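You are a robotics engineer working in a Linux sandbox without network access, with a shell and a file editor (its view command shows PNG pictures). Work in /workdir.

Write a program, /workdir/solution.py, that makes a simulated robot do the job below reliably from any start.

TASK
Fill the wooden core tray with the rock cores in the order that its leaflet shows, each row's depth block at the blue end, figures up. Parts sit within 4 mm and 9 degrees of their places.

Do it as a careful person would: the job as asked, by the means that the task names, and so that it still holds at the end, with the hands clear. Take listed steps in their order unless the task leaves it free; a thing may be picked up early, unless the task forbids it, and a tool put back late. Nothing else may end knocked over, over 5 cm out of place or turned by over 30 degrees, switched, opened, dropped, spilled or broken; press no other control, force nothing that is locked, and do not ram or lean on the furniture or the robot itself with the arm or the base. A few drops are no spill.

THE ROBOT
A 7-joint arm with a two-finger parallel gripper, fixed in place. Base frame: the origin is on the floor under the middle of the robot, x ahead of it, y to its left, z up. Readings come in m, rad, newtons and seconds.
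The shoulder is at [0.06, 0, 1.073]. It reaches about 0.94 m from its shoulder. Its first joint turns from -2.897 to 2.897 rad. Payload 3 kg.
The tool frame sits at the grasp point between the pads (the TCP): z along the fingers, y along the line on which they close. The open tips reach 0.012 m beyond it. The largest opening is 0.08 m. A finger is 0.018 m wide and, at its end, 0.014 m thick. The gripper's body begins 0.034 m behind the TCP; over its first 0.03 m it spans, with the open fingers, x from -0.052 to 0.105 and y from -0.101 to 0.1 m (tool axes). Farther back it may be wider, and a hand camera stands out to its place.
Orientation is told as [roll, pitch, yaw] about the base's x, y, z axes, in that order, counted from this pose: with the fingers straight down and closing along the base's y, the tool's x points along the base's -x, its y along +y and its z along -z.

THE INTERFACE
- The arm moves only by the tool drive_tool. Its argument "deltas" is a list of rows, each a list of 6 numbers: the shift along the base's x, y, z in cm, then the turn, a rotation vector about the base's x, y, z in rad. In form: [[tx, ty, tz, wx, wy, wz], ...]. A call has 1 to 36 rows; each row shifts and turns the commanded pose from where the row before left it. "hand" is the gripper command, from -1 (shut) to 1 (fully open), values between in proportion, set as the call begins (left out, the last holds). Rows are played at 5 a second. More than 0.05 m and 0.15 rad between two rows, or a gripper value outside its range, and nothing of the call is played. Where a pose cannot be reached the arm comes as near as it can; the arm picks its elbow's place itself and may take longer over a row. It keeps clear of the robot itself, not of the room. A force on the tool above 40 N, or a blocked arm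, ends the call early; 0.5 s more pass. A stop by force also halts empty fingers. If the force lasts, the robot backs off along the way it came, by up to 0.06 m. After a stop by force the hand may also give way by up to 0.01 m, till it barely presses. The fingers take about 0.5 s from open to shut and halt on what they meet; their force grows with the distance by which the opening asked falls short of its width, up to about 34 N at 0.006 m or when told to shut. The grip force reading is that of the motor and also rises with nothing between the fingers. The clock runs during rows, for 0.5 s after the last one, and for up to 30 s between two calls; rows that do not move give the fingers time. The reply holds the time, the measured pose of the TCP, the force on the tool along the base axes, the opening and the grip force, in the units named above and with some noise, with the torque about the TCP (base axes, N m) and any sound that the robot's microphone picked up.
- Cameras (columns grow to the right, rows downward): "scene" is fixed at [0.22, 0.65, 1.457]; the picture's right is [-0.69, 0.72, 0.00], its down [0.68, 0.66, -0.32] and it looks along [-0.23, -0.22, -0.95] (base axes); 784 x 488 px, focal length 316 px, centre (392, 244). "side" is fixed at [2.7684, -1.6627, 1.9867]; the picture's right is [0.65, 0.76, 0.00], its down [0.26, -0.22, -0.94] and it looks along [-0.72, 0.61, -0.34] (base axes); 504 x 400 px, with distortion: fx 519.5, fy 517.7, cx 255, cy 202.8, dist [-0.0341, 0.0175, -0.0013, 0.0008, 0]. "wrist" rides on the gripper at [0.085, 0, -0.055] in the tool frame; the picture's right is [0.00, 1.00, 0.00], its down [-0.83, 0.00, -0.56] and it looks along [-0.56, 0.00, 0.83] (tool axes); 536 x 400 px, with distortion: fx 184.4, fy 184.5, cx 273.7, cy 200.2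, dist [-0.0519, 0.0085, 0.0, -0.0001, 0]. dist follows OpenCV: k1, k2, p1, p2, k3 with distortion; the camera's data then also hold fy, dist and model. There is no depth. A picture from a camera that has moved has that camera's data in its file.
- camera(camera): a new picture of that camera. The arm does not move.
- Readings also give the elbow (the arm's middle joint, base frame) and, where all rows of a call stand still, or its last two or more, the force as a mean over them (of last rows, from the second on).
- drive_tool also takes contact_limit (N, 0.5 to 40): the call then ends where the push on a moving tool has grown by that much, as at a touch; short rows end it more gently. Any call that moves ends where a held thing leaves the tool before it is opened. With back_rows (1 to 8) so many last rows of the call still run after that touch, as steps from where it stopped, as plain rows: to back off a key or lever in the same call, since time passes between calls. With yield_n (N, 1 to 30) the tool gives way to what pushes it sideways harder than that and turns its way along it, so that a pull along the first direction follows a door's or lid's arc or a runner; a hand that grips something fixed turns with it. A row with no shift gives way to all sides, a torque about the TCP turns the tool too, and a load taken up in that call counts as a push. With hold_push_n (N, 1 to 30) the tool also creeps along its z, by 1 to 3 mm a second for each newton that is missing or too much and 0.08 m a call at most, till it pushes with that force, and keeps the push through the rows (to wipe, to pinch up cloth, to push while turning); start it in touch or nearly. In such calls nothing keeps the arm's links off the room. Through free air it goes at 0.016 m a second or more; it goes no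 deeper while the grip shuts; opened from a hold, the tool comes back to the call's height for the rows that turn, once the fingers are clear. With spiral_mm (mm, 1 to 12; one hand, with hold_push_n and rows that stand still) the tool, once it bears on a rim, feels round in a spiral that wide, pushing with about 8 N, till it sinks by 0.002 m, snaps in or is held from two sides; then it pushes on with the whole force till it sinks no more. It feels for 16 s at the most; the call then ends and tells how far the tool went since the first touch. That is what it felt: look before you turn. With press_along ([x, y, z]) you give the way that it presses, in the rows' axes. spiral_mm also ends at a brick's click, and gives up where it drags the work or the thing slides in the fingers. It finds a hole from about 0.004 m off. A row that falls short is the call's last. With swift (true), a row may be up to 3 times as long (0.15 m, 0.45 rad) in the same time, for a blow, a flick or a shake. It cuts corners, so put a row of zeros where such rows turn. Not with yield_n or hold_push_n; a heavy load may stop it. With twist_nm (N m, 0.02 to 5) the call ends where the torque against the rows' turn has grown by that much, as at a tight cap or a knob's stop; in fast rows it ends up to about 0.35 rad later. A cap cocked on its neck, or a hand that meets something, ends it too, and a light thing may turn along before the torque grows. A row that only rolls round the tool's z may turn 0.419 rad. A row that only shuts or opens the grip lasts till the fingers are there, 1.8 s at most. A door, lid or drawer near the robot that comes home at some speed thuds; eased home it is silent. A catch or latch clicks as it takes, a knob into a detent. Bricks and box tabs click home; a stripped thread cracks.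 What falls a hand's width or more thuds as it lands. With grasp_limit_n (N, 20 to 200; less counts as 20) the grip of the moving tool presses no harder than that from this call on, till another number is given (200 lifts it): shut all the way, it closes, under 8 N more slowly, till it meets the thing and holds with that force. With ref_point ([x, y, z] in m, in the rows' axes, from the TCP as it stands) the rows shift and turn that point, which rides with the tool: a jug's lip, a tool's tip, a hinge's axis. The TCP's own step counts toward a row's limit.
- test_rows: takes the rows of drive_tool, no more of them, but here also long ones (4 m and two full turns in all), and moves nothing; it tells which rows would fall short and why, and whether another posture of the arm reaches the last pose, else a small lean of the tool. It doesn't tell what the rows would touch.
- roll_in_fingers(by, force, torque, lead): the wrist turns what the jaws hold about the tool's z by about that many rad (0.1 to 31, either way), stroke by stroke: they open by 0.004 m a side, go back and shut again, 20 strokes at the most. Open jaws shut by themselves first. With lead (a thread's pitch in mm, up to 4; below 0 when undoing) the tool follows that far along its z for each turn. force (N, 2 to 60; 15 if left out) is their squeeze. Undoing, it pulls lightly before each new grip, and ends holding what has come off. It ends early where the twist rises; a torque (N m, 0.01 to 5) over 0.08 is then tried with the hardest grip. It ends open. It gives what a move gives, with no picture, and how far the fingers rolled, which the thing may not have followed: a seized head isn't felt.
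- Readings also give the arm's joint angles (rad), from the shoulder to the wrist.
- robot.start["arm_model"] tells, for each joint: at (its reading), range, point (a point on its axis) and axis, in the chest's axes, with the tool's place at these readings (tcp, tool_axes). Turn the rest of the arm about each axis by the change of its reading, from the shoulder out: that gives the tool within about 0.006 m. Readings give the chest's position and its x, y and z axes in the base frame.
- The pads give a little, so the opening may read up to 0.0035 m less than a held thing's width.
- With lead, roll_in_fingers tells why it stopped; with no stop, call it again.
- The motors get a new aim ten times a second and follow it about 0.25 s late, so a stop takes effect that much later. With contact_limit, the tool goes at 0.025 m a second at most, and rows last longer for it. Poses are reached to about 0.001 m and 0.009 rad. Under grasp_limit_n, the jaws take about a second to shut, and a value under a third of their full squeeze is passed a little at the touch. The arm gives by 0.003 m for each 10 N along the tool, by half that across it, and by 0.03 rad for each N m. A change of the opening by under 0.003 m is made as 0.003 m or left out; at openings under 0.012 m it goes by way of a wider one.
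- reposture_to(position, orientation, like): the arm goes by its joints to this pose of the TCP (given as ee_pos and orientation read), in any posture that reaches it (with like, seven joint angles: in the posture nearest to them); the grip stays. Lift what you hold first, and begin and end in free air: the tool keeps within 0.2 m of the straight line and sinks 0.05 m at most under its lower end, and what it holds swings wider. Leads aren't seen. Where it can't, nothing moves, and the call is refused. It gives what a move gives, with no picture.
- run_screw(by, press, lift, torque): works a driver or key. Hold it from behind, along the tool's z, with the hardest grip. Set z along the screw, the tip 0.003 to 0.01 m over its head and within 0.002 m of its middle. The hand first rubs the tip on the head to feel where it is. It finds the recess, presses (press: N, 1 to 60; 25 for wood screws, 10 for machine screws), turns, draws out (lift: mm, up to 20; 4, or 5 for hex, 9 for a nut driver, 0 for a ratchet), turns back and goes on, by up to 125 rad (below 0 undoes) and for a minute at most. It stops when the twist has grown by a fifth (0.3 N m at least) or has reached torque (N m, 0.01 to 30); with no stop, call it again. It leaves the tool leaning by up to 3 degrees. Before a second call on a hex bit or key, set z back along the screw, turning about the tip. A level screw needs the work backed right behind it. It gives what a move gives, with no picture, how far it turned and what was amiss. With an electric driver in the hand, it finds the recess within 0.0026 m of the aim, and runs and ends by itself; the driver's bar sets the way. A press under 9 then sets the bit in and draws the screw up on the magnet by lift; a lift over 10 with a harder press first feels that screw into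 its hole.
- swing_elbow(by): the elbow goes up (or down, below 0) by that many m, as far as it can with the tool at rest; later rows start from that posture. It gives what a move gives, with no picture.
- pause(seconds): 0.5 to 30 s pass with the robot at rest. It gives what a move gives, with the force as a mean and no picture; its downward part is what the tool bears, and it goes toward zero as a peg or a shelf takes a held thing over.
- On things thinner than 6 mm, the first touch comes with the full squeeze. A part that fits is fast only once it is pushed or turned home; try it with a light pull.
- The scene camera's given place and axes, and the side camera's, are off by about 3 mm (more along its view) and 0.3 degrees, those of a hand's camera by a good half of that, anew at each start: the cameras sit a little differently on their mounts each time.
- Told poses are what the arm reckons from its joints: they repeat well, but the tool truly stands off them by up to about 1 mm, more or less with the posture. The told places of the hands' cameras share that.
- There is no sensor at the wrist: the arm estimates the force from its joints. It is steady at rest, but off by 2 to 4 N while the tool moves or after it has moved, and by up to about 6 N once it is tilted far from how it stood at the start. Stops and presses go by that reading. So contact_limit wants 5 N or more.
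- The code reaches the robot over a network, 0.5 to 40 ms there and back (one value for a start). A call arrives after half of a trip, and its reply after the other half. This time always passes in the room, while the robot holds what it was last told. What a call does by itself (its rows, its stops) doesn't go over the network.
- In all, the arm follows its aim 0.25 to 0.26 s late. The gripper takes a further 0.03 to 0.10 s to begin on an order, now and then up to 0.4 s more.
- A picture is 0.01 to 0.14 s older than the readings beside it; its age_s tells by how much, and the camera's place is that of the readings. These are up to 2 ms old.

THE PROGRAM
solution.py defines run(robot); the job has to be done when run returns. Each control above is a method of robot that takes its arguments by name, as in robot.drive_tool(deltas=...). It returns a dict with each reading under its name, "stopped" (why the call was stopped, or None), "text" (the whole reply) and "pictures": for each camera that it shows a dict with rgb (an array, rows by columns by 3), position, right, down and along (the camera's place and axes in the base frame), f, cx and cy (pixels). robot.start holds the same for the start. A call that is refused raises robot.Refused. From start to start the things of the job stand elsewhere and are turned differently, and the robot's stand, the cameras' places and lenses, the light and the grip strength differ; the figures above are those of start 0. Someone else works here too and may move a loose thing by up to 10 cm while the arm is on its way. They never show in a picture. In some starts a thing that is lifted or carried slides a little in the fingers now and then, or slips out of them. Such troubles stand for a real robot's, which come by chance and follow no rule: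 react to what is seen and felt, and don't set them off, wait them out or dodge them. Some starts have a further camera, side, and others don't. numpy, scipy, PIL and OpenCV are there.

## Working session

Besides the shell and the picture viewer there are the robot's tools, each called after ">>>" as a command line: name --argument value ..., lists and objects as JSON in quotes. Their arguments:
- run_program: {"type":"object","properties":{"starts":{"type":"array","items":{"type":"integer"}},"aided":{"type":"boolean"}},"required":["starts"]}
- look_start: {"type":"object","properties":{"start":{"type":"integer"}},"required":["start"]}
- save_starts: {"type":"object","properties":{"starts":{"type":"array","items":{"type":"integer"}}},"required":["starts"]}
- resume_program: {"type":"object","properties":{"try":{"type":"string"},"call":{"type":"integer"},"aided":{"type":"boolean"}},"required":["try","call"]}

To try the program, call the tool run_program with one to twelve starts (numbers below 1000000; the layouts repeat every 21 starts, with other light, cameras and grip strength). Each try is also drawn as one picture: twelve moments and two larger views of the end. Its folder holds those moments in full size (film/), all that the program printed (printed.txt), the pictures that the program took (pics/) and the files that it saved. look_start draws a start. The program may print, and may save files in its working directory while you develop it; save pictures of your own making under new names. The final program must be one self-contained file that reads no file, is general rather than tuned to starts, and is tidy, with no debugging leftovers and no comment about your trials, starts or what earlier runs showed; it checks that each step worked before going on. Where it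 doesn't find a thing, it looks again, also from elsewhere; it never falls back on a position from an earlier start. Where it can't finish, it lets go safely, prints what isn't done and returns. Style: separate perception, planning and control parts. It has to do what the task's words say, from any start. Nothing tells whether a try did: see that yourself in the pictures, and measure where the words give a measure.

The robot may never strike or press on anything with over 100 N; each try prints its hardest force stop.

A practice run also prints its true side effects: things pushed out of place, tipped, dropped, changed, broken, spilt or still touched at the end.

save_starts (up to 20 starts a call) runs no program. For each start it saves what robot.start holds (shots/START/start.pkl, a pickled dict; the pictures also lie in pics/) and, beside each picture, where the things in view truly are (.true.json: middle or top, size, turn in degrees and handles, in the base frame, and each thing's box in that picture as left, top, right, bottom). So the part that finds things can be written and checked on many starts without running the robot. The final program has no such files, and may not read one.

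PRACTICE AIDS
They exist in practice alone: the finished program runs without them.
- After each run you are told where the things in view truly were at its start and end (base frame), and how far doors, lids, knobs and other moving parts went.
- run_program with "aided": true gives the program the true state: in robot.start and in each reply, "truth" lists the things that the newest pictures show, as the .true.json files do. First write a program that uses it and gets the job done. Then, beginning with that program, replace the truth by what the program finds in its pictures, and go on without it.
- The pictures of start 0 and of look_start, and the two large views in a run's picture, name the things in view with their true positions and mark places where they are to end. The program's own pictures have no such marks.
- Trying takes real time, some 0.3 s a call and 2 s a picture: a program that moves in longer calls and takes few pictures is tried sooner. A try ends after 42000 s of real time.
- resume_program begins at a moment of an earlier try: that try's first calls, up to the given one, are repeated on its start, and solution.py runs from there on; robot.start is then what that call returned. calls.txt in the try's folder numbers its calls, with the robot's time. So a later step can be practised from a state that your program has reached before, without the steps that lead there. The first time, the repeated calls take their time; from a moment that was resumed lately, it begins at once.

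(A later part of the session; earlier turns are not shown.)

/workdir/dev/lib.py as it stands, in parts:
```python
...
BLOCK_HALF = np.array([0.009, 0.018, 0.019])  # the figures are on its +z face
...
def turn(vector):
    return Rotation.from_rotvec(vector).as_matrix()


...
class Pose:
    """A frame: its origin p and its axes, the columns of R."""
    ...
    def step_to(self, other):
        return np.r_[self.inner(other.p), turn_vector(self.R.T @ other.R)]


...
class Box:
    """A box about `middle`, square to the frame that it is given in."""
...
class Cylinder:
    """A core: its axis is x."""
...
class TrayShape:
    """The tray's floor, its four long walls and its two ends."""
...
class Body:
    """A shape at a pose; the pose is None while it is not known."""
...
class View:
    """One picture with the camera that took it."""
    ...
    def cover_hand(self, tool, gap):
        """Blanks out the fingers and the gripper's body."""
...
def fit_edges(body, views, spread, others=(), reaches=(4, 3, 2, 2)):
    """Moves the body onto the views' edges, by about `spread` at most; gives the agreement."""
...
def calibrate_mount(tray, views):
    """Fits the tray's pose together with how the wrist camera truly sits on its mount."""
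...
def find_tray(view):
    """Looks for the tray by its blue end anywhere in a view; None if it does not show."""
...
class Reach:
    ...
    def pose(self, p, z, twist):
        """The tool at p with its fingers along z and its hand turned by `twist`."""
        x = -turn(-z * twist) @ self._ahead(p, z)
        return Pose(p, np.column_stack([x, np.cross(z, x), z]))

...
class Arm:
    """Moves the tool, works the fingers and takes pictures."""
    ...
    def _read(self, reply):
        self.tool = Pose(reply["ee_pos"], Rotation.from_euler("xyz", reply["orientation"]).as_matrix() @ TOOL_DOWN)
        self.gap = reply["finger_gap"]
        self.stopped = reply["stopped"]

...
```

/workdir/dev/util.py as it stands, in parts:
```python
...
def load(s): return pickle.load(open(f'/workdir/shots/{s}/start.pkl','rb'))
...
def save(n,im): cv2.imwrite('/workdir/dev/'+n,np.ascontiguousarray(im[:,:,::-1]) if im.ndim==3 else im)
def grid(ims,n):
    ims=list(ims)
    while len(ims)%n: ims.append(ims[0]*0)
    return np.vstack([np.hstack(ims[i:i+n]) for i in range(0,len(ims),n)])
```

>>> run_program --starts '[0,2,3,4,6,7,12,13,14,18,19]' --aided true

```text
start 0: the program ran to its end; ended at 32 s after 19 calls; force stops 0; side effects: none; picture: runs/006_start0/film.png
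truly, at the start (base frame, m): red depth block middle [0.337, 0.353, 0.759], turned -112.0 degrees; long sandstone core middle [0.088, 0.739, 0.766], turned -59.0 degrees; short sandstone core middle [0.666, 0.11, 0.766], turned -30.0 degrees; medium sandstone core middle [0.264, 0.716, 0.766], turned -59.0 degrees; medium limestone core middle [0.204, 0.68, 0.766], turned -59.0 degrees; yellow depth block middle [0.204, 0.387, 0.759], turned 42.0 degrees; short limestone core middle [0.12, 0.477, 0.758], turned 137.0 degrees; long limestone core middle [0.7, 0.17, 0.766], turned -30.0 degrees; short schist core middle [0.148, 0.775, 0.766], turned -59.0 degrees; long schist core middle [0.382, 0.283, 0.758], turned -1.0 degrees; white depth block middle [0.288, 0.379, 0.759], turned -18.0 degrees; long basalt core middle [0.739, 0.38, 0.758], turned 159.0 degrees; short basalt core middle [0.222, 0.479, 0.758], turned -150.0 degrees; short granite core middle [0.605, 0.225, 0.766], turned -30.0 degrees; long granite core middle [0.027, 0.703, 0.766], turned -59.0 degrees; gneiss core middle [0.208, 0.81, 0.766], turned -59.0 degrees
truly, at the end (base frame, m): red depth block middle [0.337, 0.353, 0.759], turned -112.0 degrees; long sandstone core middle [0.088, 0.739, 0.766], turned -59.0 degrees; short sandstone core middle [0.666, 0.11, 0.766], turned -30.0 degrees; medium sandstone core middle [0.264, 0.716, 0.766], turned -59.0 degrees; medium limestone core middle [0.204, 0.68, 0.766], turned -59.0 degrees; yellow depth block middle [0.204, 0.387, 0.759], turned 42.0 degrees; short limestone core middle [0.12, 0.477, 0.758], turned 137.0 degrees; long limestone core middle [0.7, 0.17, 0.766], turned -30.0 degrees; short schist core middle [0.148, 0.775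, 0.766], turned -59.0 degrees; long schist core middle [0.382, 0.283, 0.758], turned -1.0 degrees; white depth block middle [0.288, 0.379, 0.759], turned -18.0 degrees; long basalt core middle [0.739, 0.38, 0.758], turned 159.0 degrees; short basalt core middle [0.222, 0.479, 0.758], turned -150.0 degrees; short granite core middle [0.605, 0.225, 0.766], turned -30.0 degrees; long granite core middle [0.027, 0.703, 0.766], turned -59.0 degrees; gneiss core middle [0.208, 0.81, 0.766], turned -59.0 degrees

start 2: the program ran to its end; ended at 31 s after 19 calls; force stops 0; side effects: none; picture: runs/006_start2/film.png
truly, at the start (base frame, m): red depth block middle [0.317, 0.24, 0.759], turned 164.0 degrees; long sandstone core middle [-0.017, 0.707, 0.766], turned -44.0 degrees; short sandstone core middle [0.498, 0.04, 0.758], turned -170.0 degrees; medium sandstone core middle [0.3, 0.743, 0.758], turned -19.0 degrees; medium limestone core middle [0.11, 0.681, 0.766], turned -44.0 degrees; yellow depth block middle [0.163, 0.422, 0.759], turned 67.0 degrees; short limestone core middle [0.115, 0.513, 0.758], turned -60.0 degrees; long limestone core middle [0.649, 0.196, 0.766], turned -22.0 degrees; short schist core middle [0.031, 0.757, 0.766], turned -44.0 degrees; long schist core middle [0.37, 0.156, 0.758], turned -65.0 degrees; white depth block middle [0.345, 0.285, 0.759], turned -152.0 degrees; long basalt core middle [0.573, 0.301, 0.766], turned -22.0 degrees; short basalt core middle [0.061, 0.631, 0.766], turned -44.0 degrees; short granite core middle [0.546, 0.236, 0.766], turned -22.0 degrees; long granite core middle [-0.066, 0.657, 0.766], turned -44.0 degrees; gneiss core middle [0.135, 0.832, 0.762], turned -166.0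 degrees
truly, at the end (base frame, m): red depth block middle [0.317, 0.24, 0.759], turned 164.0 degrees; long sandstone core middle [-0.017, 0.707, 0.766], turned -44.0 degrees; short sandstone core middle [0.498, 0.04, 0.758], turned -170.0 degrees; medium sandstone core middle [0.3, 0.743, 0.758], turned -19.0 degrees; medium limestone core middle [0.11, 0.681, 0.766], turned -44.0 degrees; yellow depth block middle [0.163, 0.422, 0.759], turned 67.0 degrees; short limestone core middle [0.115, 0.513, 0.758], turned -60.0 degrees; long limestone core middle [0.649, 0.196, 0.766], turned -22.0 degrees; short schist core middle [0.031, 0.757, 0.766], turned -44.0 degrees; long schist core middle [0.37, 0.156, 0.758], turned -65.0 degrees; white depth block middle [0.345, 0.285, 0.759], turned -152.0 degrees; long basalt core middle [0.573, 0.301, 0.766], turned -22.0 degrees; short basalt core middle [0.061, 0.631, 0.766], turned -44.0 degrees; short granite core middle [0.546, 0.236, 0.766], turned -22.0 degrees; long granite core middle [-0.066, 0.657, 0.766], turned -44.0 degrees; gneiss core middle [0.135, 0.832, 0.762], turned -166.0 degrees

start 3: the program ran to its end; ended at 31 s after 19 calls; force stops 0; side effects: none; picture: runs/006_start3/film.png
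truly, at the start (base frame, m): red depth block middle [0.445, -0.036, 0.759], turned -156.0 degrees; long sandstone core middle [0.537, 0.408, 0.766], turned -90.0 degrees; short sandstone core middle [0.454, -0.368, 0.766], turned -87.0 degrees; medium sandstone core middle [0.745, 0.37, 0.758], turned -104.0 degrees; medium limestone core middle [0.606, 0.298, 0.766], turned -90.0 degrees; yellow depth block middle [0.5, 0.197, 0.759], turned -100.0 degrees; short limestone core middle [0.466, 0.26, 0.766], turned 88.0 degrees; long limestone core middle [0.524, -0.365, 0.766], turned -87.0 degrees; short schist core middle [0.752, 0.551, 0.758], turned -135.0 degrees; long schist core middle [0.503, -0.116, 0.758], turned 81.0 degrees; white depth block middle [0.438, 0.116, 0.759], turned 20.0 degrees; long basalt core middle [0.589, -0.252, 0.766], turned -87.0 degrees; short basalt core middle [0.536, 0.298, 0.766], turned -90.0 degrees; short granite core middle [0.519, -0.255, 0.766], turned -87.0 degrees; long granite core middle [0.467, 0.409, 0.766], turned -90.0 degrees; gneiss core middle [0.85, 0.376, 0.758], turned -37.0 degrees
truly, at the end (base frame, m): red depth block middle [0.445, -0.036, 0.759], turned -156.0 degrees; long sandstone core middle [0.537, 0.408, 0.766], turned -90.0 degrees; short sandstone core middle [0.454, -0.368, 0.766], turned -87.0 degrees; medium sandstone core middle [0.745, 0.37, 0.758], turned -104.0 degrees; medium limestone core middle [0.606, 0.298, 0.766], turned -90.0 degrees; yellow depth block middle [0.5, 0.197, 0.759], turned -100.0 degrees; short limestone core middle [0.466, 0.26, 0.766], turned 88.0 degrees; long limestone core middle [0.524, -0.365, 0.766], turned -87.0 degrees; short schist core middle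 [0.752, 0.551, 0.758], turned -135.0 degrees; long schist core middle [0.503, -0.116, 0.758], turned 81.0 degrees; white depth block middle [0.438, 0.116, 0.759], turned 20.0 degrees; long basalt core middle [0.589, -0.252, 0.766], turned -87.0 degrees; short basalt core middle [0.536, 0.298, 0.766], turned -90.0 degrees; short granite core middle [0.519, -0.255, 0.766], turned -87.0 degrees; long granite core middle [0.467, 0.409, 0.766], turned -90.0 degrees; gneiss core middle [0.85, 0.376, 0.758], turned -37.0 degrees

start 4: the program ran to its end; ended at 32 s after 19 calls; force stops 0; side effects: none; picture: runs/006_start4/film.png
truly, at the start (base frame, m): red depth block middle [0.54, 0.06, 0.759], turned -135.0 degrees; long sandstone core middle [0.333, 0.426, 0.766], turned -44.0 degrees; short sandstone core middle [0.734, -0.119, 0.758], turned -109.0 degrees; medium sandstone core middle [0.514, 0.524, 0.762], turned -171.0 degrees; medium limestone core middle [0.461, 0.4, 0.766], turned -44.0 degrees; yellow depth block middle [0.466, 0.117, 0.759], turned 59.0 degrees; short limestone core middle [0.321, 0.274, 0.763], turned -131.0 degrees; long limestone core middle [0.913, -0.05, 0.766], turned -67.0 degrees; short schist core middle [0.248, 0.486, 0.758], turned 25.0 degrees; long schist core middle [0.61, 0.005, 0.758], turned 137.0 degrees; white depth block middle [0.494, 0.183, 0.759], turned 109.0 degrees; long basalt core middle [0.934, 0.079, 0.766], turned -67.0 degrees; short basalt core middle [0.413, 0.35, 0.766], turned -44.0 degrees; short granite core middle [0.87, 0.051, 0.766], turned -67.0 degrees; long granite core middle [0.285, 0.375, 0.766], turned -44.0 degrees; gneiss core middle [0.476, 0.687, 0.758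], turned -40.0 degrees
truly, at the end (base frame, m): red depth block middle [0.54, 0.06, 0.759], turned -135.0 degrees; long sandstone core middle [0.333, 0.426, 0.766], turned -44.0 degrees; short sandstone core middle [0.734, -0.119, 0.758], turned -109.0 degrees; medium sandstone core middle [0.514, 0.524, 0.762], turned -171.0 degrees; medium limestone core middle [0.461, 0.4, 0.766], turned -44.0 degrees; yellow depth block middle [0.466, 0.117, 0.759], turned 59.0 degrees; short limestone core middle [0.321, 0.274, 0.763], turned -131.0 degrees; long limestone core middle [0.913, -0.05, 0.766], turned -67.0 degrees; short schist core middle [0.248, 0.486, 0.758], turned 25.0 degrees; long schist core middle [0.61, 0.005, 0.758], turned 137.0 degrees; long basalt core middle [0.934, 0.079, 0.766], turned -67.0 degrees; short basalt core middle [0.413, 0.35, 0.766], turned -44.0 degrees; short granite core middle [0.87, 0.051, 0.766], turned -67.0 degrees; long granite core middle [0.285, 0.375, 0.766], turned -44.0 degrees; gneiss core middle [0.476, 0.687, 0.758], turned -40.0 degrees; long ribbed board middle [0.397, 0.413, 0.746], turned -44.0 degrees

start 6: the program ran to its end; ended at 31 s after 19 calls; force stops 0; side effects: none; picture: runs/006_start6/film.png
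truly, at the start (base frame, m): red depth block middle [0.385, 0.333, 0.759], turned -124.0 degrees; long sandstone core middle [0.164, 0.626, 0.766], turned -47.0 degrees; short sandstone core middle [0.823, -0.094, 0.758], turned -115.0 degrees; medium sandstone core middle [0.341, 0.643, 0.766], turned -47.0 degrees; medium limestone core middle [0.29, 0.595, 0.766], turned -47.0 degrees; yellow depth block middle [0.386, 0.233, 0.759], turned -127.0 degrees; short limestone core middle [0.246, 0.364, 0.758], turned 80.0 degrees; long limestone core middle [0.709, 0.054, 0.766], turned -36.0 degrees; short schist core middle [0.214, 0.675, 0.766], turned -47.0 degrees; long schist core middle [0.558, 0.077, 0.766], turned -37.0 degrees; white depth block middle [0.348, 0.263, 0.759], turned -173.0 degrees; long basalt core middle [0.84, 0.244, 0.758], turned 126.0 degrees; short basalt core middle [0.212, 0.523, 0.766], turned 134.0 degrees; short granite core middle [0.62, 0.118, 0.766], turned -36.0 degrees; long granite core middle [0.064, 0.513, 0.758], turned 123.0 degrees; gneiss core middle [0.265, 0.723, 0.766], turned -47.0 degrees
truly, at the end (base frame, m): red depth block middle [0.385, 0.333, 0.759], turned -124.0 degrees; long sandstone core middle [0.164, 0.626, 0.766], turned -47.0 degrees; short sandstone core middle [0.823, -0.094, 0.758], turned -115.0 degrees; medium sandstone core middle [0.341, 0.643, 0.766], turned -47.0 degrees; medium limestone core middle [0.29, 0.595, 0.766], turned -47.0 degrees; yellow depth block middle [0.386, 0.233, 0.759], turned -127.0 degrees; short limestone core middle [0.246, 0.364, 0.758], turned 80.0 degrees; long limestone core middle [0.709, 0.054, 0.766], turned -36.0 degrees; short schist core middle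 [0.214, 0.675, 0.766], turned -47.0 degrees; long schist core middle [0.558, 0.077, 0.766], turned -37.0 degrees; white depth block middle [0.348, 0.263, 0.759], turned -173.0 degrees; long basalt core middle [0.84, 0.244, 0.758], turned 126.0 degrees; short basalt core middle [0.212, 0.523, 0.766], turned 134.0 degrees; short granite core middle [0.62, 0.118, 0.766], turned -36.0 degrees; long granite core middle [0.064, 0.513, 0.758], turned 123.0 degrees; gneiss core middle [0.265, 0.723, 0.766], turned -47.0 degrees

start 7: the program ran to its end; ended at 31 s after 19 calls; force stops 0; side effects: none; picture: runs/006_start7/film.png
truly, at the start (base frame, m): red depth block middle [0.359, 0.125, 0.759], turned -104.0 degrees; long sandstone core middle [0.434, 0.482, 0.766], turned -90.0 degrees; short sandstone core middle [0.341, -0.239, 0.758], turned -128.0 degrees; medium sandstone core middle [0.693, 0.403, 0.758], turned -61.0 degrees; medium limestone core middle [0.504, 0.372, 0.766], turned -90.0 degrees; yellow depth block middle [0.314, 0.272, 0.759], turned 154.0 degrees; short limestone core middle [0.316, 0.41, 0.763], turned 8.0 degrees; long limestone core middle [0.512, -0.32, 0.766], turned -104.0 degrees; short schist core middle [0.541, 0.54, 0.766], turned 67.0 degrees; long schist core middle [0.344, -0.063, 0.758], turned 126.0 degrees; white depth block middle [0.383, 0.248, 0.759], turned -168.0 degrees; long basalt core middle [0.607, -0.23, 0.766], turned -104.0 degrees; short basalt core middle [0.434, 0.372, 0.766], turned -90.0 degrees; short granite core middle [0.539, -0.213, 0.766], turned -104.0 degrees; long granite core middle [0.364, 0.482, 0.766], turned -90.0 degrees; gneiss core middle [0.774, 0.46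, 0.758], turned 50.0 degrees
truly, at the end (base frame, m): red depth block middle [0.359, 0.125, 0.759], turned -104.0 degrees; long sandstone core middle [0.434, 0.482, 0.766], turned -90.0 degrees; short sandstone core middle [0.341, -0.239, 0.758], turned -128.0 degrees; medium sandstone core middle [0.693, 0.403, 0.758], turned -61.0 degrees; medium limestone core middle [0.504, 0.372, 0.766], turned -90.0 degrees; yellow depth block middle [0.314, 0.272, 0.759], turned 154.0 degrees; short limestone core middle [0.316, 0.41, 0.763], turned 8.0 degrees; long limestone core middle [0.512, -0.32, 0.766], turned -104.0 degrees; short schist core middle [0.541, 0.54, 0.766], turned 67.0 degrees; long schist core middle [0.344, -0.063, 0.758], turned 126.0 degrees; white depth block middle [0.383, 0.248, 0.759], turned -168.0 degrees; long basalt core middle [0.607, -0.23, 0.766], turned -104.0 degrees; short basalt core middle [0.434, 0.372, 0.766], turned -90.0 degrees; short granite core middle [0.539, -0.213, 0.766], turned -104.0 degrees; long granite core middle [0.364, 0.482, 0.766], turned -90.0 degrees; gneiss core middle [0.774, 0.46, 0.758], turned 50.0 degrees

start 12: the program ran to its end; ended at 30 s after 19 calls; force stops 0; side effects: none; picture: runs/006_start12/film.png
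truly, at the start (base frame, m): red depth block middle [0.395, -0.149, 0.759], turned 131.0 degrees; long sandstone core middle [0.416, 0.349, 0.766], turned -92.0 degrees; short sandstone core middle [0.371, -0.44, 0.758], turned -68.0 degrees; medium sandstone core middle [0.618, 0.284, 0.762], turned -4.0 degrees; medium limestone core middle [0.483, 0.237, 0.766], turned -92.0 degrees; yellow depth block middle [0.324, 0.022, 0.759], turned 75.0 degrees; short limestone core middle [0.39, 0.107, 0.758], turned 128.0 degrees; long limestone core middle [0.525, -0.564, 0.758], turned 179.0 degrees; short schist core middle [0.486, 0.347, 0.766], turned -92.0 degrees; long schist core middle [0.463, -0.327, 0.766], turned -91.0 degrees; white depth block middle [0.378, -0.086, 0.759], turned -117.0 degrees; long basalt core middle [0.603, -0.329, 0.766], turned -91.0 degrees; short basalt core middle [0.411, 0.199, 0.766], turned -92.0 degrees; short granite core middle [0.533, -0.328, 0.766], turned -91.0 degrees; long granite core middle [0.346, 0.351, 0.766], turned -92.0 degrees; gneiss core middle [0.556, 0.345, 0.766], turned -92.0 degrees
truly, at the end (base frame, m): red depth block middle [0.395, -0.149, 0.759], turned 131.0 degrees; long sandstone core middle [0.416, 0.349, 0.766], turned -92.0 degrees; short sandstone core middle [0.371, -0.44, 0.758], turned -68.0 degrees; medium sandstone core middle [0.618, 0.284, 0.762], turned -4.0 degrees; medium limestone core middle [0.483, 0.237, 0.766], turned -92.0 degrees; yellow depth block middle [0.324, 0.022, 0.759], turned 75.0 degrees; short limestone core middle [0.39, 0.107, 0.758], turned 128.0 degrees; short schist core middle [0.486, 0.347, 0.766], turned -92.0 degrees; white depth block middle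 [0.378, -0.086, 0.759], turned -117.0 degrees; short basalt core middle [0.411, 0.199, 0.766], turned -92.0 degrees; long granite core middle [0.346, 0.351, 0.766], turned -92.0 degrees; gneiss core middle [0.556, 0.345, 0.766], turned -92.0 degrees; long ribbed board middle [0.449, 0.293, 0.746], turned -92.0 degrees; wooden core tray middle [0.535, -0.05, 0.76], turned -90.0 degrees; core tray leaflet middle [0.785, 0.007, 0.873], turned -95.0 degrees

start 13: the program ran to its end; ended at 31 s after 19 calls; force stops 0; side effects: none; picture: runs/006_start13/film.png
truly, at the start (base frame, m): red depth block middle [0.29, 0.262, 0.759], turned -139.0 degrees; long sandstone core middle [0.056, 0.731, 0.766], turned -55.0 degrees; short sandstone core middle [0.437, 0.039, 0.758], turned 171.0 degrees; medium sandstone core middle [0.234, 0.721, 0.766], turned -55.0 degrees; medium limestone core middle [0.177, 0.681, 0.766], turned -55.0 degrees; yellow depth block middle [0.239, 0.319, 0.759], turned -14.0 degrees; short limestone core middle [0.031, 0.546, 0.762], turned -132.0 degrees; long limestone core middle [0.612, 0.136, 0.766], turned -68.0 degrees; short schist core middle [0.114, 0.771, 0.766], turned -55.0 degrees; long schist core middle [0.369, 0.165, 0.758], turned -91.0 degrees; white depth block middle [0.341, 0.212, 0.759], turned 84.0 degrees; long basalt core middle [0.635, 0.265, 0.766], turned -68.0 degrees; short basalt core middle [0.083, 0.387, 0.758], turned -169.0 degrees; short granite core middle [0.57, 0.238, 0.766], turned -68.0 degrees; long granite core middle [-0.001, 0.691, 0.766], turned -55.0 degrees; gneiss core middle [0.171, 0.812, 0.766], turned -55.0 degrees
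truly, at the end (base frame, m): red depth block middle [0.29, 0.262, 0.759], turned -139.0 degrees; long sandstone core middle [0.056, 0.731, 0.766], turned -55.0 degrees; short sandstone core middle [0.437, 0.039, 0.758], turned 171.0 degrees; medium sandstone core middle [0.234, 0.721, 0.766], turned -55.0 degrees; medium limestone core middle [0.177, 0.681, 0.766], turned -55.0 degrees; yellow depth block middle [0.239, 0.319, 0.759], turned -14.0 degrees; short limestone core middle [0.031, 0.546, 0.762], turned -132.0 degrees; long limestone core middle [0.612, 0.136, 0.766], turned -68.0 degrees; short schist core middle [0.114, 0.771, 0.766], turned -55.0 degrees; long schist core middle [0.369, 0.165, 0.758], turned -91.0 degrees; white depth block middle [0.341, 0.212, 0.759], turned 84.0 degrees; long basalt core middle [0.635, 0.265, 0.766], turned -68.0 degrees; short basalt core middle [0.083, 0.387, 0.758], turned -169.0 degrees; short granite core middle [0.57, 0.238, 0.766], turned -68.0 degrees; long granite core middle [-0.001, 0.691, 0.766], turned -55.0 degrees; gneiss core middle [0.171, 0.812, 0.766], turned -55.0 degrees

start 14: the program ran to its end; ended at 31 s after 19 calls; force stops 0; side effects: none; picture: runs/006_start14/film.png
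truly, at the start (base frame, m): red depth block middle [0.332, -0.236, 0.759], turned -156.0 degrees; long sandstone core middle [0.719, -0.029, 0.766], turned -138.0 degrees; short sandstone core middle [0.128, -0.376, 0.758], turned 118.0 degrees; medium sandstone core middle [0.732, -0.207, 0.766], turned -138.0 degrees; medium limestone core middle [0.685, -0.155, 0.766], turned -138.0 degrees; yellow depth block middle [0.405, -0.112, 0.759], turned -112.0 degrees; short limestone core middle [0.464, -0.049, 0.758], turned 52.0 degrees; long limestone core middle [0.151, -0.592, 0.766], turned -134.0 degrees; short schist core middle [0.766, -0.081, 0.766], turned -138.0 degrees; long schist core middle [0.212, -0.341, 0.758], turned 144.0 degrees; white depth block middle [0.423, -0.206, 0.759], turned -174.0 degrees; long basalt core middle [0.278, -0.561, 0.766], turned -134.0 degrees; short basalt core middle [0.638, -0.104, 0.766], turned -138.0 degrees; short granite core middle [0.228, -0.512, 0.766], turned -134.0 degrees; long granite core middle [0.728, 0.219, 0.758], turned -1.0 degrees; gneiss core middle [0.857, -0.173, 0.762], turned -71.0 degrees
truly, at the end (base frame, m): red depth block middle [0.332, -0.236, 0.759], turned -156.0 degrees; long sandstone core middle [0.719, -0.029, 0.766], turned -138.0 degrees; short sandstone core middle [0.128, -0.376, 0.758], turned 118.0 degrees; medium sandstone core middle [0.732, -0.207, 0.766], turned -138.0 degrees; medium limestone core middle [0.685, -0.155, 0.766], turned -138.0 degrees; yellow depth block middle [0.405, -0.112, 0.759], turned -112.0 degrees; short limestone core middle [0.464, -0.049, 0.758], turned 52.0 degrees; long limestone core middle [0.151, -0.592, 0.766], turned -134.0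 degrees; short schist core middle [0.766, -0.081, 0.766], turned -138.0 degrees; long schist core middle [0.212, -0.341, 0.758], turned 144.0 degrees; white depth block middle [0.423, -0.206, 0.759], turned -174.0 degrees; long basalt core middle [0.278, -0.561, 0.766], turned -134.0 degrees; short basalt core middle [0.638, -0.104, 0.766], turned -138.0 degrees; short granite core middle [0.228, -0.512, 0.766], turned -134.0 degrees; long granite core middle [0.728, 0.219, 0.758], turned -1.0 degrees; gneiss core middle [0.857, -0.173, 0.762], turned -71.0 degrees

start 18: the program ran to its end; ended at 31 s after 19 calls; force stops 0; side effects: none; picture: runs/006_start18/film.png
truly, at the start (base frame, m): red depth block middle [0.436, -0.128, 0.759], turned 18.0 degrees; long sandstone core middle [0.462, 0.305, 0.766], turned -91.0 degrees; short sandstone core middle [0.391, -0.24, 0.758], turned 11.0 degrees; medium sandstone core middle [0.725, 0.33, 0.758], turned 171.0 degrees; medium limestone core middle [0.53, 0.194, 0.766], turned -91.0 degrees; yellow depth block middle [0.42, 0.033, 0.759], turned -40.0 degrees; short limestone core middle [0.39, 0.196, 0.766], turned -91.0 degrees; long limestone core middle [0.514, -0.454, 0.766], turned -108.0 degrees; short schist core middle [0.518, 0.433, 0.758], turned 42.0 degrees; long schist core middle [0.394, -0.201, 0.758], turned -179.0 degrees; white depth block middle [0.414, -0.065, 0.759], turned -16.0 degrees; long basalt core middle [0.614, -0.372, 0.766], turned -108.0 degrees; short basalt core middle [0.46, 0.195, 0.766], turned -91.0 degrees; short granite core middle [0.548, -0.35, 0.766], turned -108.0 degrees; long granite core middle [0.442, 0.471, 0.758], turned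 -81.0 degrees; gneiss core middle [0.602, 0.303, 0.766], turned -91.0 degrees
truly, at the end (base frame, m): red depth block middle [0.436, -0.128, 0.759], turned 18.0 degrees; long sandstone core middle [0.462, 0.305, 0.766], turned -91.0 degrees; short sandstone core middle [0.391, -0.24, 0.758], turned 11.0 degrees; medium sandstone core middle [0.725, 0.33, 0.758], turned 171.0 degrees; medium limestone core middle [0.53, 0.194, 0.766], turned -91.0 degrees; yellow depth block middle [0.42, 0.033, 0.759], turned -40.0 degrees; short limestone core middle [0.39, 0.196, 0.766], turned -91.0 degrees; long limestone core middle [0.514, -0.454, 0.766], turned -108.0 degrees; short schist core middle [0.518, 0.433, 0.758], turned 42.0 degrees; long schist core middle [0.394, -0.201, 0.758], turned -179.0 degrees; white depth block middle [0.414, -0.065, 0.759], turned -16.0 degrees; long basalt core middle [0.614, -0.372, 0.766], turned -108.0 degrees; short basalt core middle [0.46, 0.195, 0.766], turned -91.0 degrees; short granite core middle [0.548, -0.35, 0.766], turned -108.0 degrees; long granite core middle [0.442, 0.471, 0.758], turned -81.0 degrees; gneiss core middle [0.602, 0.303, 0.766], turned -91.0 degrees

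start 19: the program ran to its end; ended at 31 s after 19 calls; force stops 0; side effects: none; picture: runs/006_start19/film.png
truly, at the start (base frame, m): red depth block middle [0.548, -0.001, 0.759], turned 89.0 degrees; long sandstone core middle [0.609, 0.422, 0.766], turned -84.0 degrees; short sandstone core middle [0.476, -0.217, 0.758], turned -86.0 degrees; medium sandstone core middle [0.76, 0.327, 0.766], turned -84.0 degrees; medium limestone core middle [0.69, 0.32, 0.766], turned -84.0 degrees; yellow depth block middle [0.559, 0.056, 0.759], turned -164.0 degrees; short limestone core middle [0.462, 0.306, 0.758], turned -124.0 degrees; long limestone core middle [0.669, -0.317, 0.766], turned -93.0 degrees; short schist core middle [0.679, 0.429, 0.766], turned -84.0 degrees; long schist core middle [0.493, -0.086, 0.758], turned 57.0 degrees; white depth block middle [0.491, 0.132, 0.759], turned -137.0 degrees; long basalt core middle [0.745, -0.211, 0.766], turned -93.0 degrees; short basalt core middle [0.581, 0.327, 0.766], turned -85.0 degrees; short granite core middle [0.675, -0.207, 0.766], turned -93.0 degrees; long granite core middle [0.539, 0.415, 0.766], turned -84.0 degrees; gneiss core middle [0.799, 0.493, 0.762], turned -170.0 degrees
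truly, at the end (base frame, m): red depth block middle [0.548, -0.001, 0.759], turned 89.0 degrees; long sandstone core middle [0.609, 0.422, 0.766], turned -84.0 degrees; short sandstone core middle [0.476, -0.217, 0.758], turned -86.0 degrees; medium sandstone core middle [0.76, 0.327, 0.766], turned -84.0 degrees; medium limestone core middle [0.69, 0.32, 0.766], turned -84.0 degrees; yellow depth block middle [0.559, 0.056, 0.759], turned -164.0 degrees; short limestone core middle [0.462, 0.306, 0.758], turned -124.0 degrees; long limestone core middle [0.669, -0.317, 0.766], turned -93.0 degrees; short schist core middle [0.679, 0.429, 0.766], turned -84.0 degrees; long schist core middle [0.493, -0.086, 0.758], turned 57.0 degrees; white depth block middle [0.491, 0.132, 0.759], turned -137.0 degrees; long basalt core middle [0.745, -0.211, 0.766], turned -93.0 degrees; short basalt core middle [0.581, 0.327, 0.766], turned -85.0 degrees; short granite core middle [0.675, -0.207, 0.766], turned -93.0 degrees; long granite core middle [0.539, 0.415, 0.766], turned -84.0 degrees; gneiss core middle [0.799, 0.493, 0.762], turned -170.0 degrees
```

```bash
cd /workdir/dev && cat > replay.py <<'EOF'
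import pickle,cv2,numpy as np,glob
from lib import *
import util
def log(run):
    L=pickle.load(open(glob.glob(f'/workdir/runs/{run}/**/log.pkl',recursive=True)[0],'rb'))
    for n,kw,d in L:
        for p in d['pictures'].values(): p['rgb']=cv2.imdecode(p['rgb'],1)
    return L
class Fake:
    def __init__(s,L): s.start=L[0][2]
def views(run,only=None):
    L=log(run) if isinstance(run,str) else run; arm=Arm(Fake(L)); V=[]
    for i,(n,kw,d) in enumerate(L):
        if 'ee_pos' in d: arm._read(d)
        if n=='camera' and 'wrist' in d['pictures'] and (only is None or i in only):
            v=View(d['pictures']['wrist']); v.cover_hand(arm.tool,arm.gap); v.call=i; v.tool=arm.tool; v.gap=arm.gap; v.truth={t['name']:t for t in d.get('truth',[])}; V.append(v)
    return arm,View(L[0][2]['pictures']['scene']),V
def true_body(t):
    w=t['name'].split(); yaw=np.radians(t['yaw'])
    if w[-1]=='block': b=Body(Box(BLOCK_HALF),Pose(t['centre'],turn(Z*(yaw+np.pi/2)))); b.colour=w[0]
    else: b=Body(Cylinder(t['size'][0]),Pose(t['centre'],turn(Z*yaw))); b.colour=w[-2]
    b.name=t['name']; return b
S6=[0,2,3,4,6,7,12,13,14,18,19]
EOF
grep -h False ../runs/006_*/dbg.txt; cat ../runs/006_start4/dbg.txt; python3 -c "
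from replay import *
ims=[];out={}
for s in S6:
    arm,sc,V=views(f'006_start{s}')
    tray=Body(TrayShape(),find_tray(sc)); fit_edges(tray,[sc],np.array([.01,.01,0,0,0,.05]),reaches=(2,2)); p0=tray.pose.p
    fit_edges(tray,V[:1],np.array([.01,.01,0,0,0,.05]),reaches=(6,5,3,2))
    m,a=calibrate_mount(tray,V[:5]); p1=tray.pose.p
    m2,a2=calibrate_mount(tray,V)
    T={}
    for v in V: T.update(v.truth)
    print(s,(p0-p1).round(3),p1.round(4),(Pose().step_to(m)*1000).round(1),(Pose().step_to(m2)*1000).round(1),round(a,2),[(k,t['centre'],t['size'],t['yaw']) for k,t in T.items() if 'tray' in k or 'board' in k])
    out[s]=(tray.pose.p,tray.pose.R,m2.p,m2.R)
    ims+=[V[5].rgb.astype(np.uint8)[:345],V[7].rgb.astype(np.uint8)[:345]]
pickle.dump(out,open('cal6.pkl','wb'))
util.save('t.png',cv2.resize(util.grid(ims,4),None,fx=.8,fy=.8,interpolation=cv2.INTER_AREA))
"
```

```text
[1] True 0.381 0.6546 [0.0002, -0.0, -0.0004]
[3] True 0.4417 0.5341 [-0.0002, -0.0001, 0.0]
[5] True -1.0105 0.5542 [-0.0001, 0.0009, 0.0003]
[8] True 3.2302 0.4902 [0.0001, 0.0002, -0.0012]
[10] True 2.0518 0.5808 [0.0003, 0.0, 0.0007]
[12] True 2.4311 0.6771 [-0.0003, 0.0, -0.0004]
[14] True 2.2327 0.6265 [-0.0002, 0.0001, 0.0006]
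[16] True 1.7674 0.4937 [0.0007, -0.0005, 0.0]
[18] True 1.3351 0.5066 [-0.0002, -0.0, -0.0001]
[19] cpu 0.6825
0 [-0.     0.001 -0.   ] [0.4137 0.4844 0.74  ] [-0.2 -3.1 -1.6 -1.2 -2.5 -1.8] [-0.1 -3.1 -1.5 -0.8 -3.  -1.2] 0.85 []
2 [-0.002  0.     0.001] [0.3429 0.484  0.7395] [ 0.2 -1.8 -1.7 -2.8 -3.2 -0.4] [ 0.2 -1.7 -1.7 -2.1 -3.1 -0.6] 0.91 []
3 [0.002 0.006 0.   ] [0.6344 0.0353 0.7396] [-1.8 -0.3 -0.6  0.3  0.1 -0.7] [-1.7 -0.3 -0.7 -0.1 -0.5 -0.6] 0.74 []
4 [-0.004  0.003  0.   ] [0.6617 0.2368 0.7398] [ 0.   0.1  3.8  1.5 -0.1 -1.9] [ 0.2  0.   3.9  1.2 -1.2 -0.7] 0.68 []
6 [ 0.004 -0.003  0.001] [0.484  0.4136 0.7388] [-1.5  0.2  1.2 -1.   0.5  2.9] [-1.4  0.2  1.  -1.7 -0.5  3.5] 0.86 []
7 [0.004 0.008 0.001] [0.5352 0.0842 0.7395] [-1.2 -1.6 -1.3  0.8 -0.3  0. ] [-1.1 -1.7 -1.4 -0.  -0.8  0.1] 0.76 []
12 [-0.002  0.001  0.001] [ 0.5343 -0.0504  0.7391] [-0.3 -2.6 -1.6  2.2 -0.5 -3.7] [-0.1 -2.6 -1.7  2.4 -1.2 -3.3] 0.93 []
13 [-0.001  0.003  0.001] [0.3426 0.4142 0.7394] [-2.8 -0.7  0.1 -2.8  2.7  0.3] [-2.6 -0.7  0.1 -3.   1.9  1. ] 0.87 []
14 [-0.001 -0.001 -0.   ] [ 0.4842 -0.3432  0.74  ] [-1.7 -1.2  1.6  1.1  4.2  1.6] [-1.6 -1.2  1.5  0.8  3.4  2.1] 0.93 []
18 [-0.004 -0.002  0.001] [ 0.5847 -0.0503  0.7391] [-0.1  0.3  1.3  1.   3.3 -2.2] [ 0.1  0.3  1.3  1.2  2.6 -1.9] 0.94 []
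19 [ 0.    -0.002  0.001] [0.6852 0.035  0.7392] [-0.7 -0.6  3.7 -0.6  0.8  2.2] [-0.4 -0.5  3.5 -0.3 -0.2  1.4] 0.69 []
```

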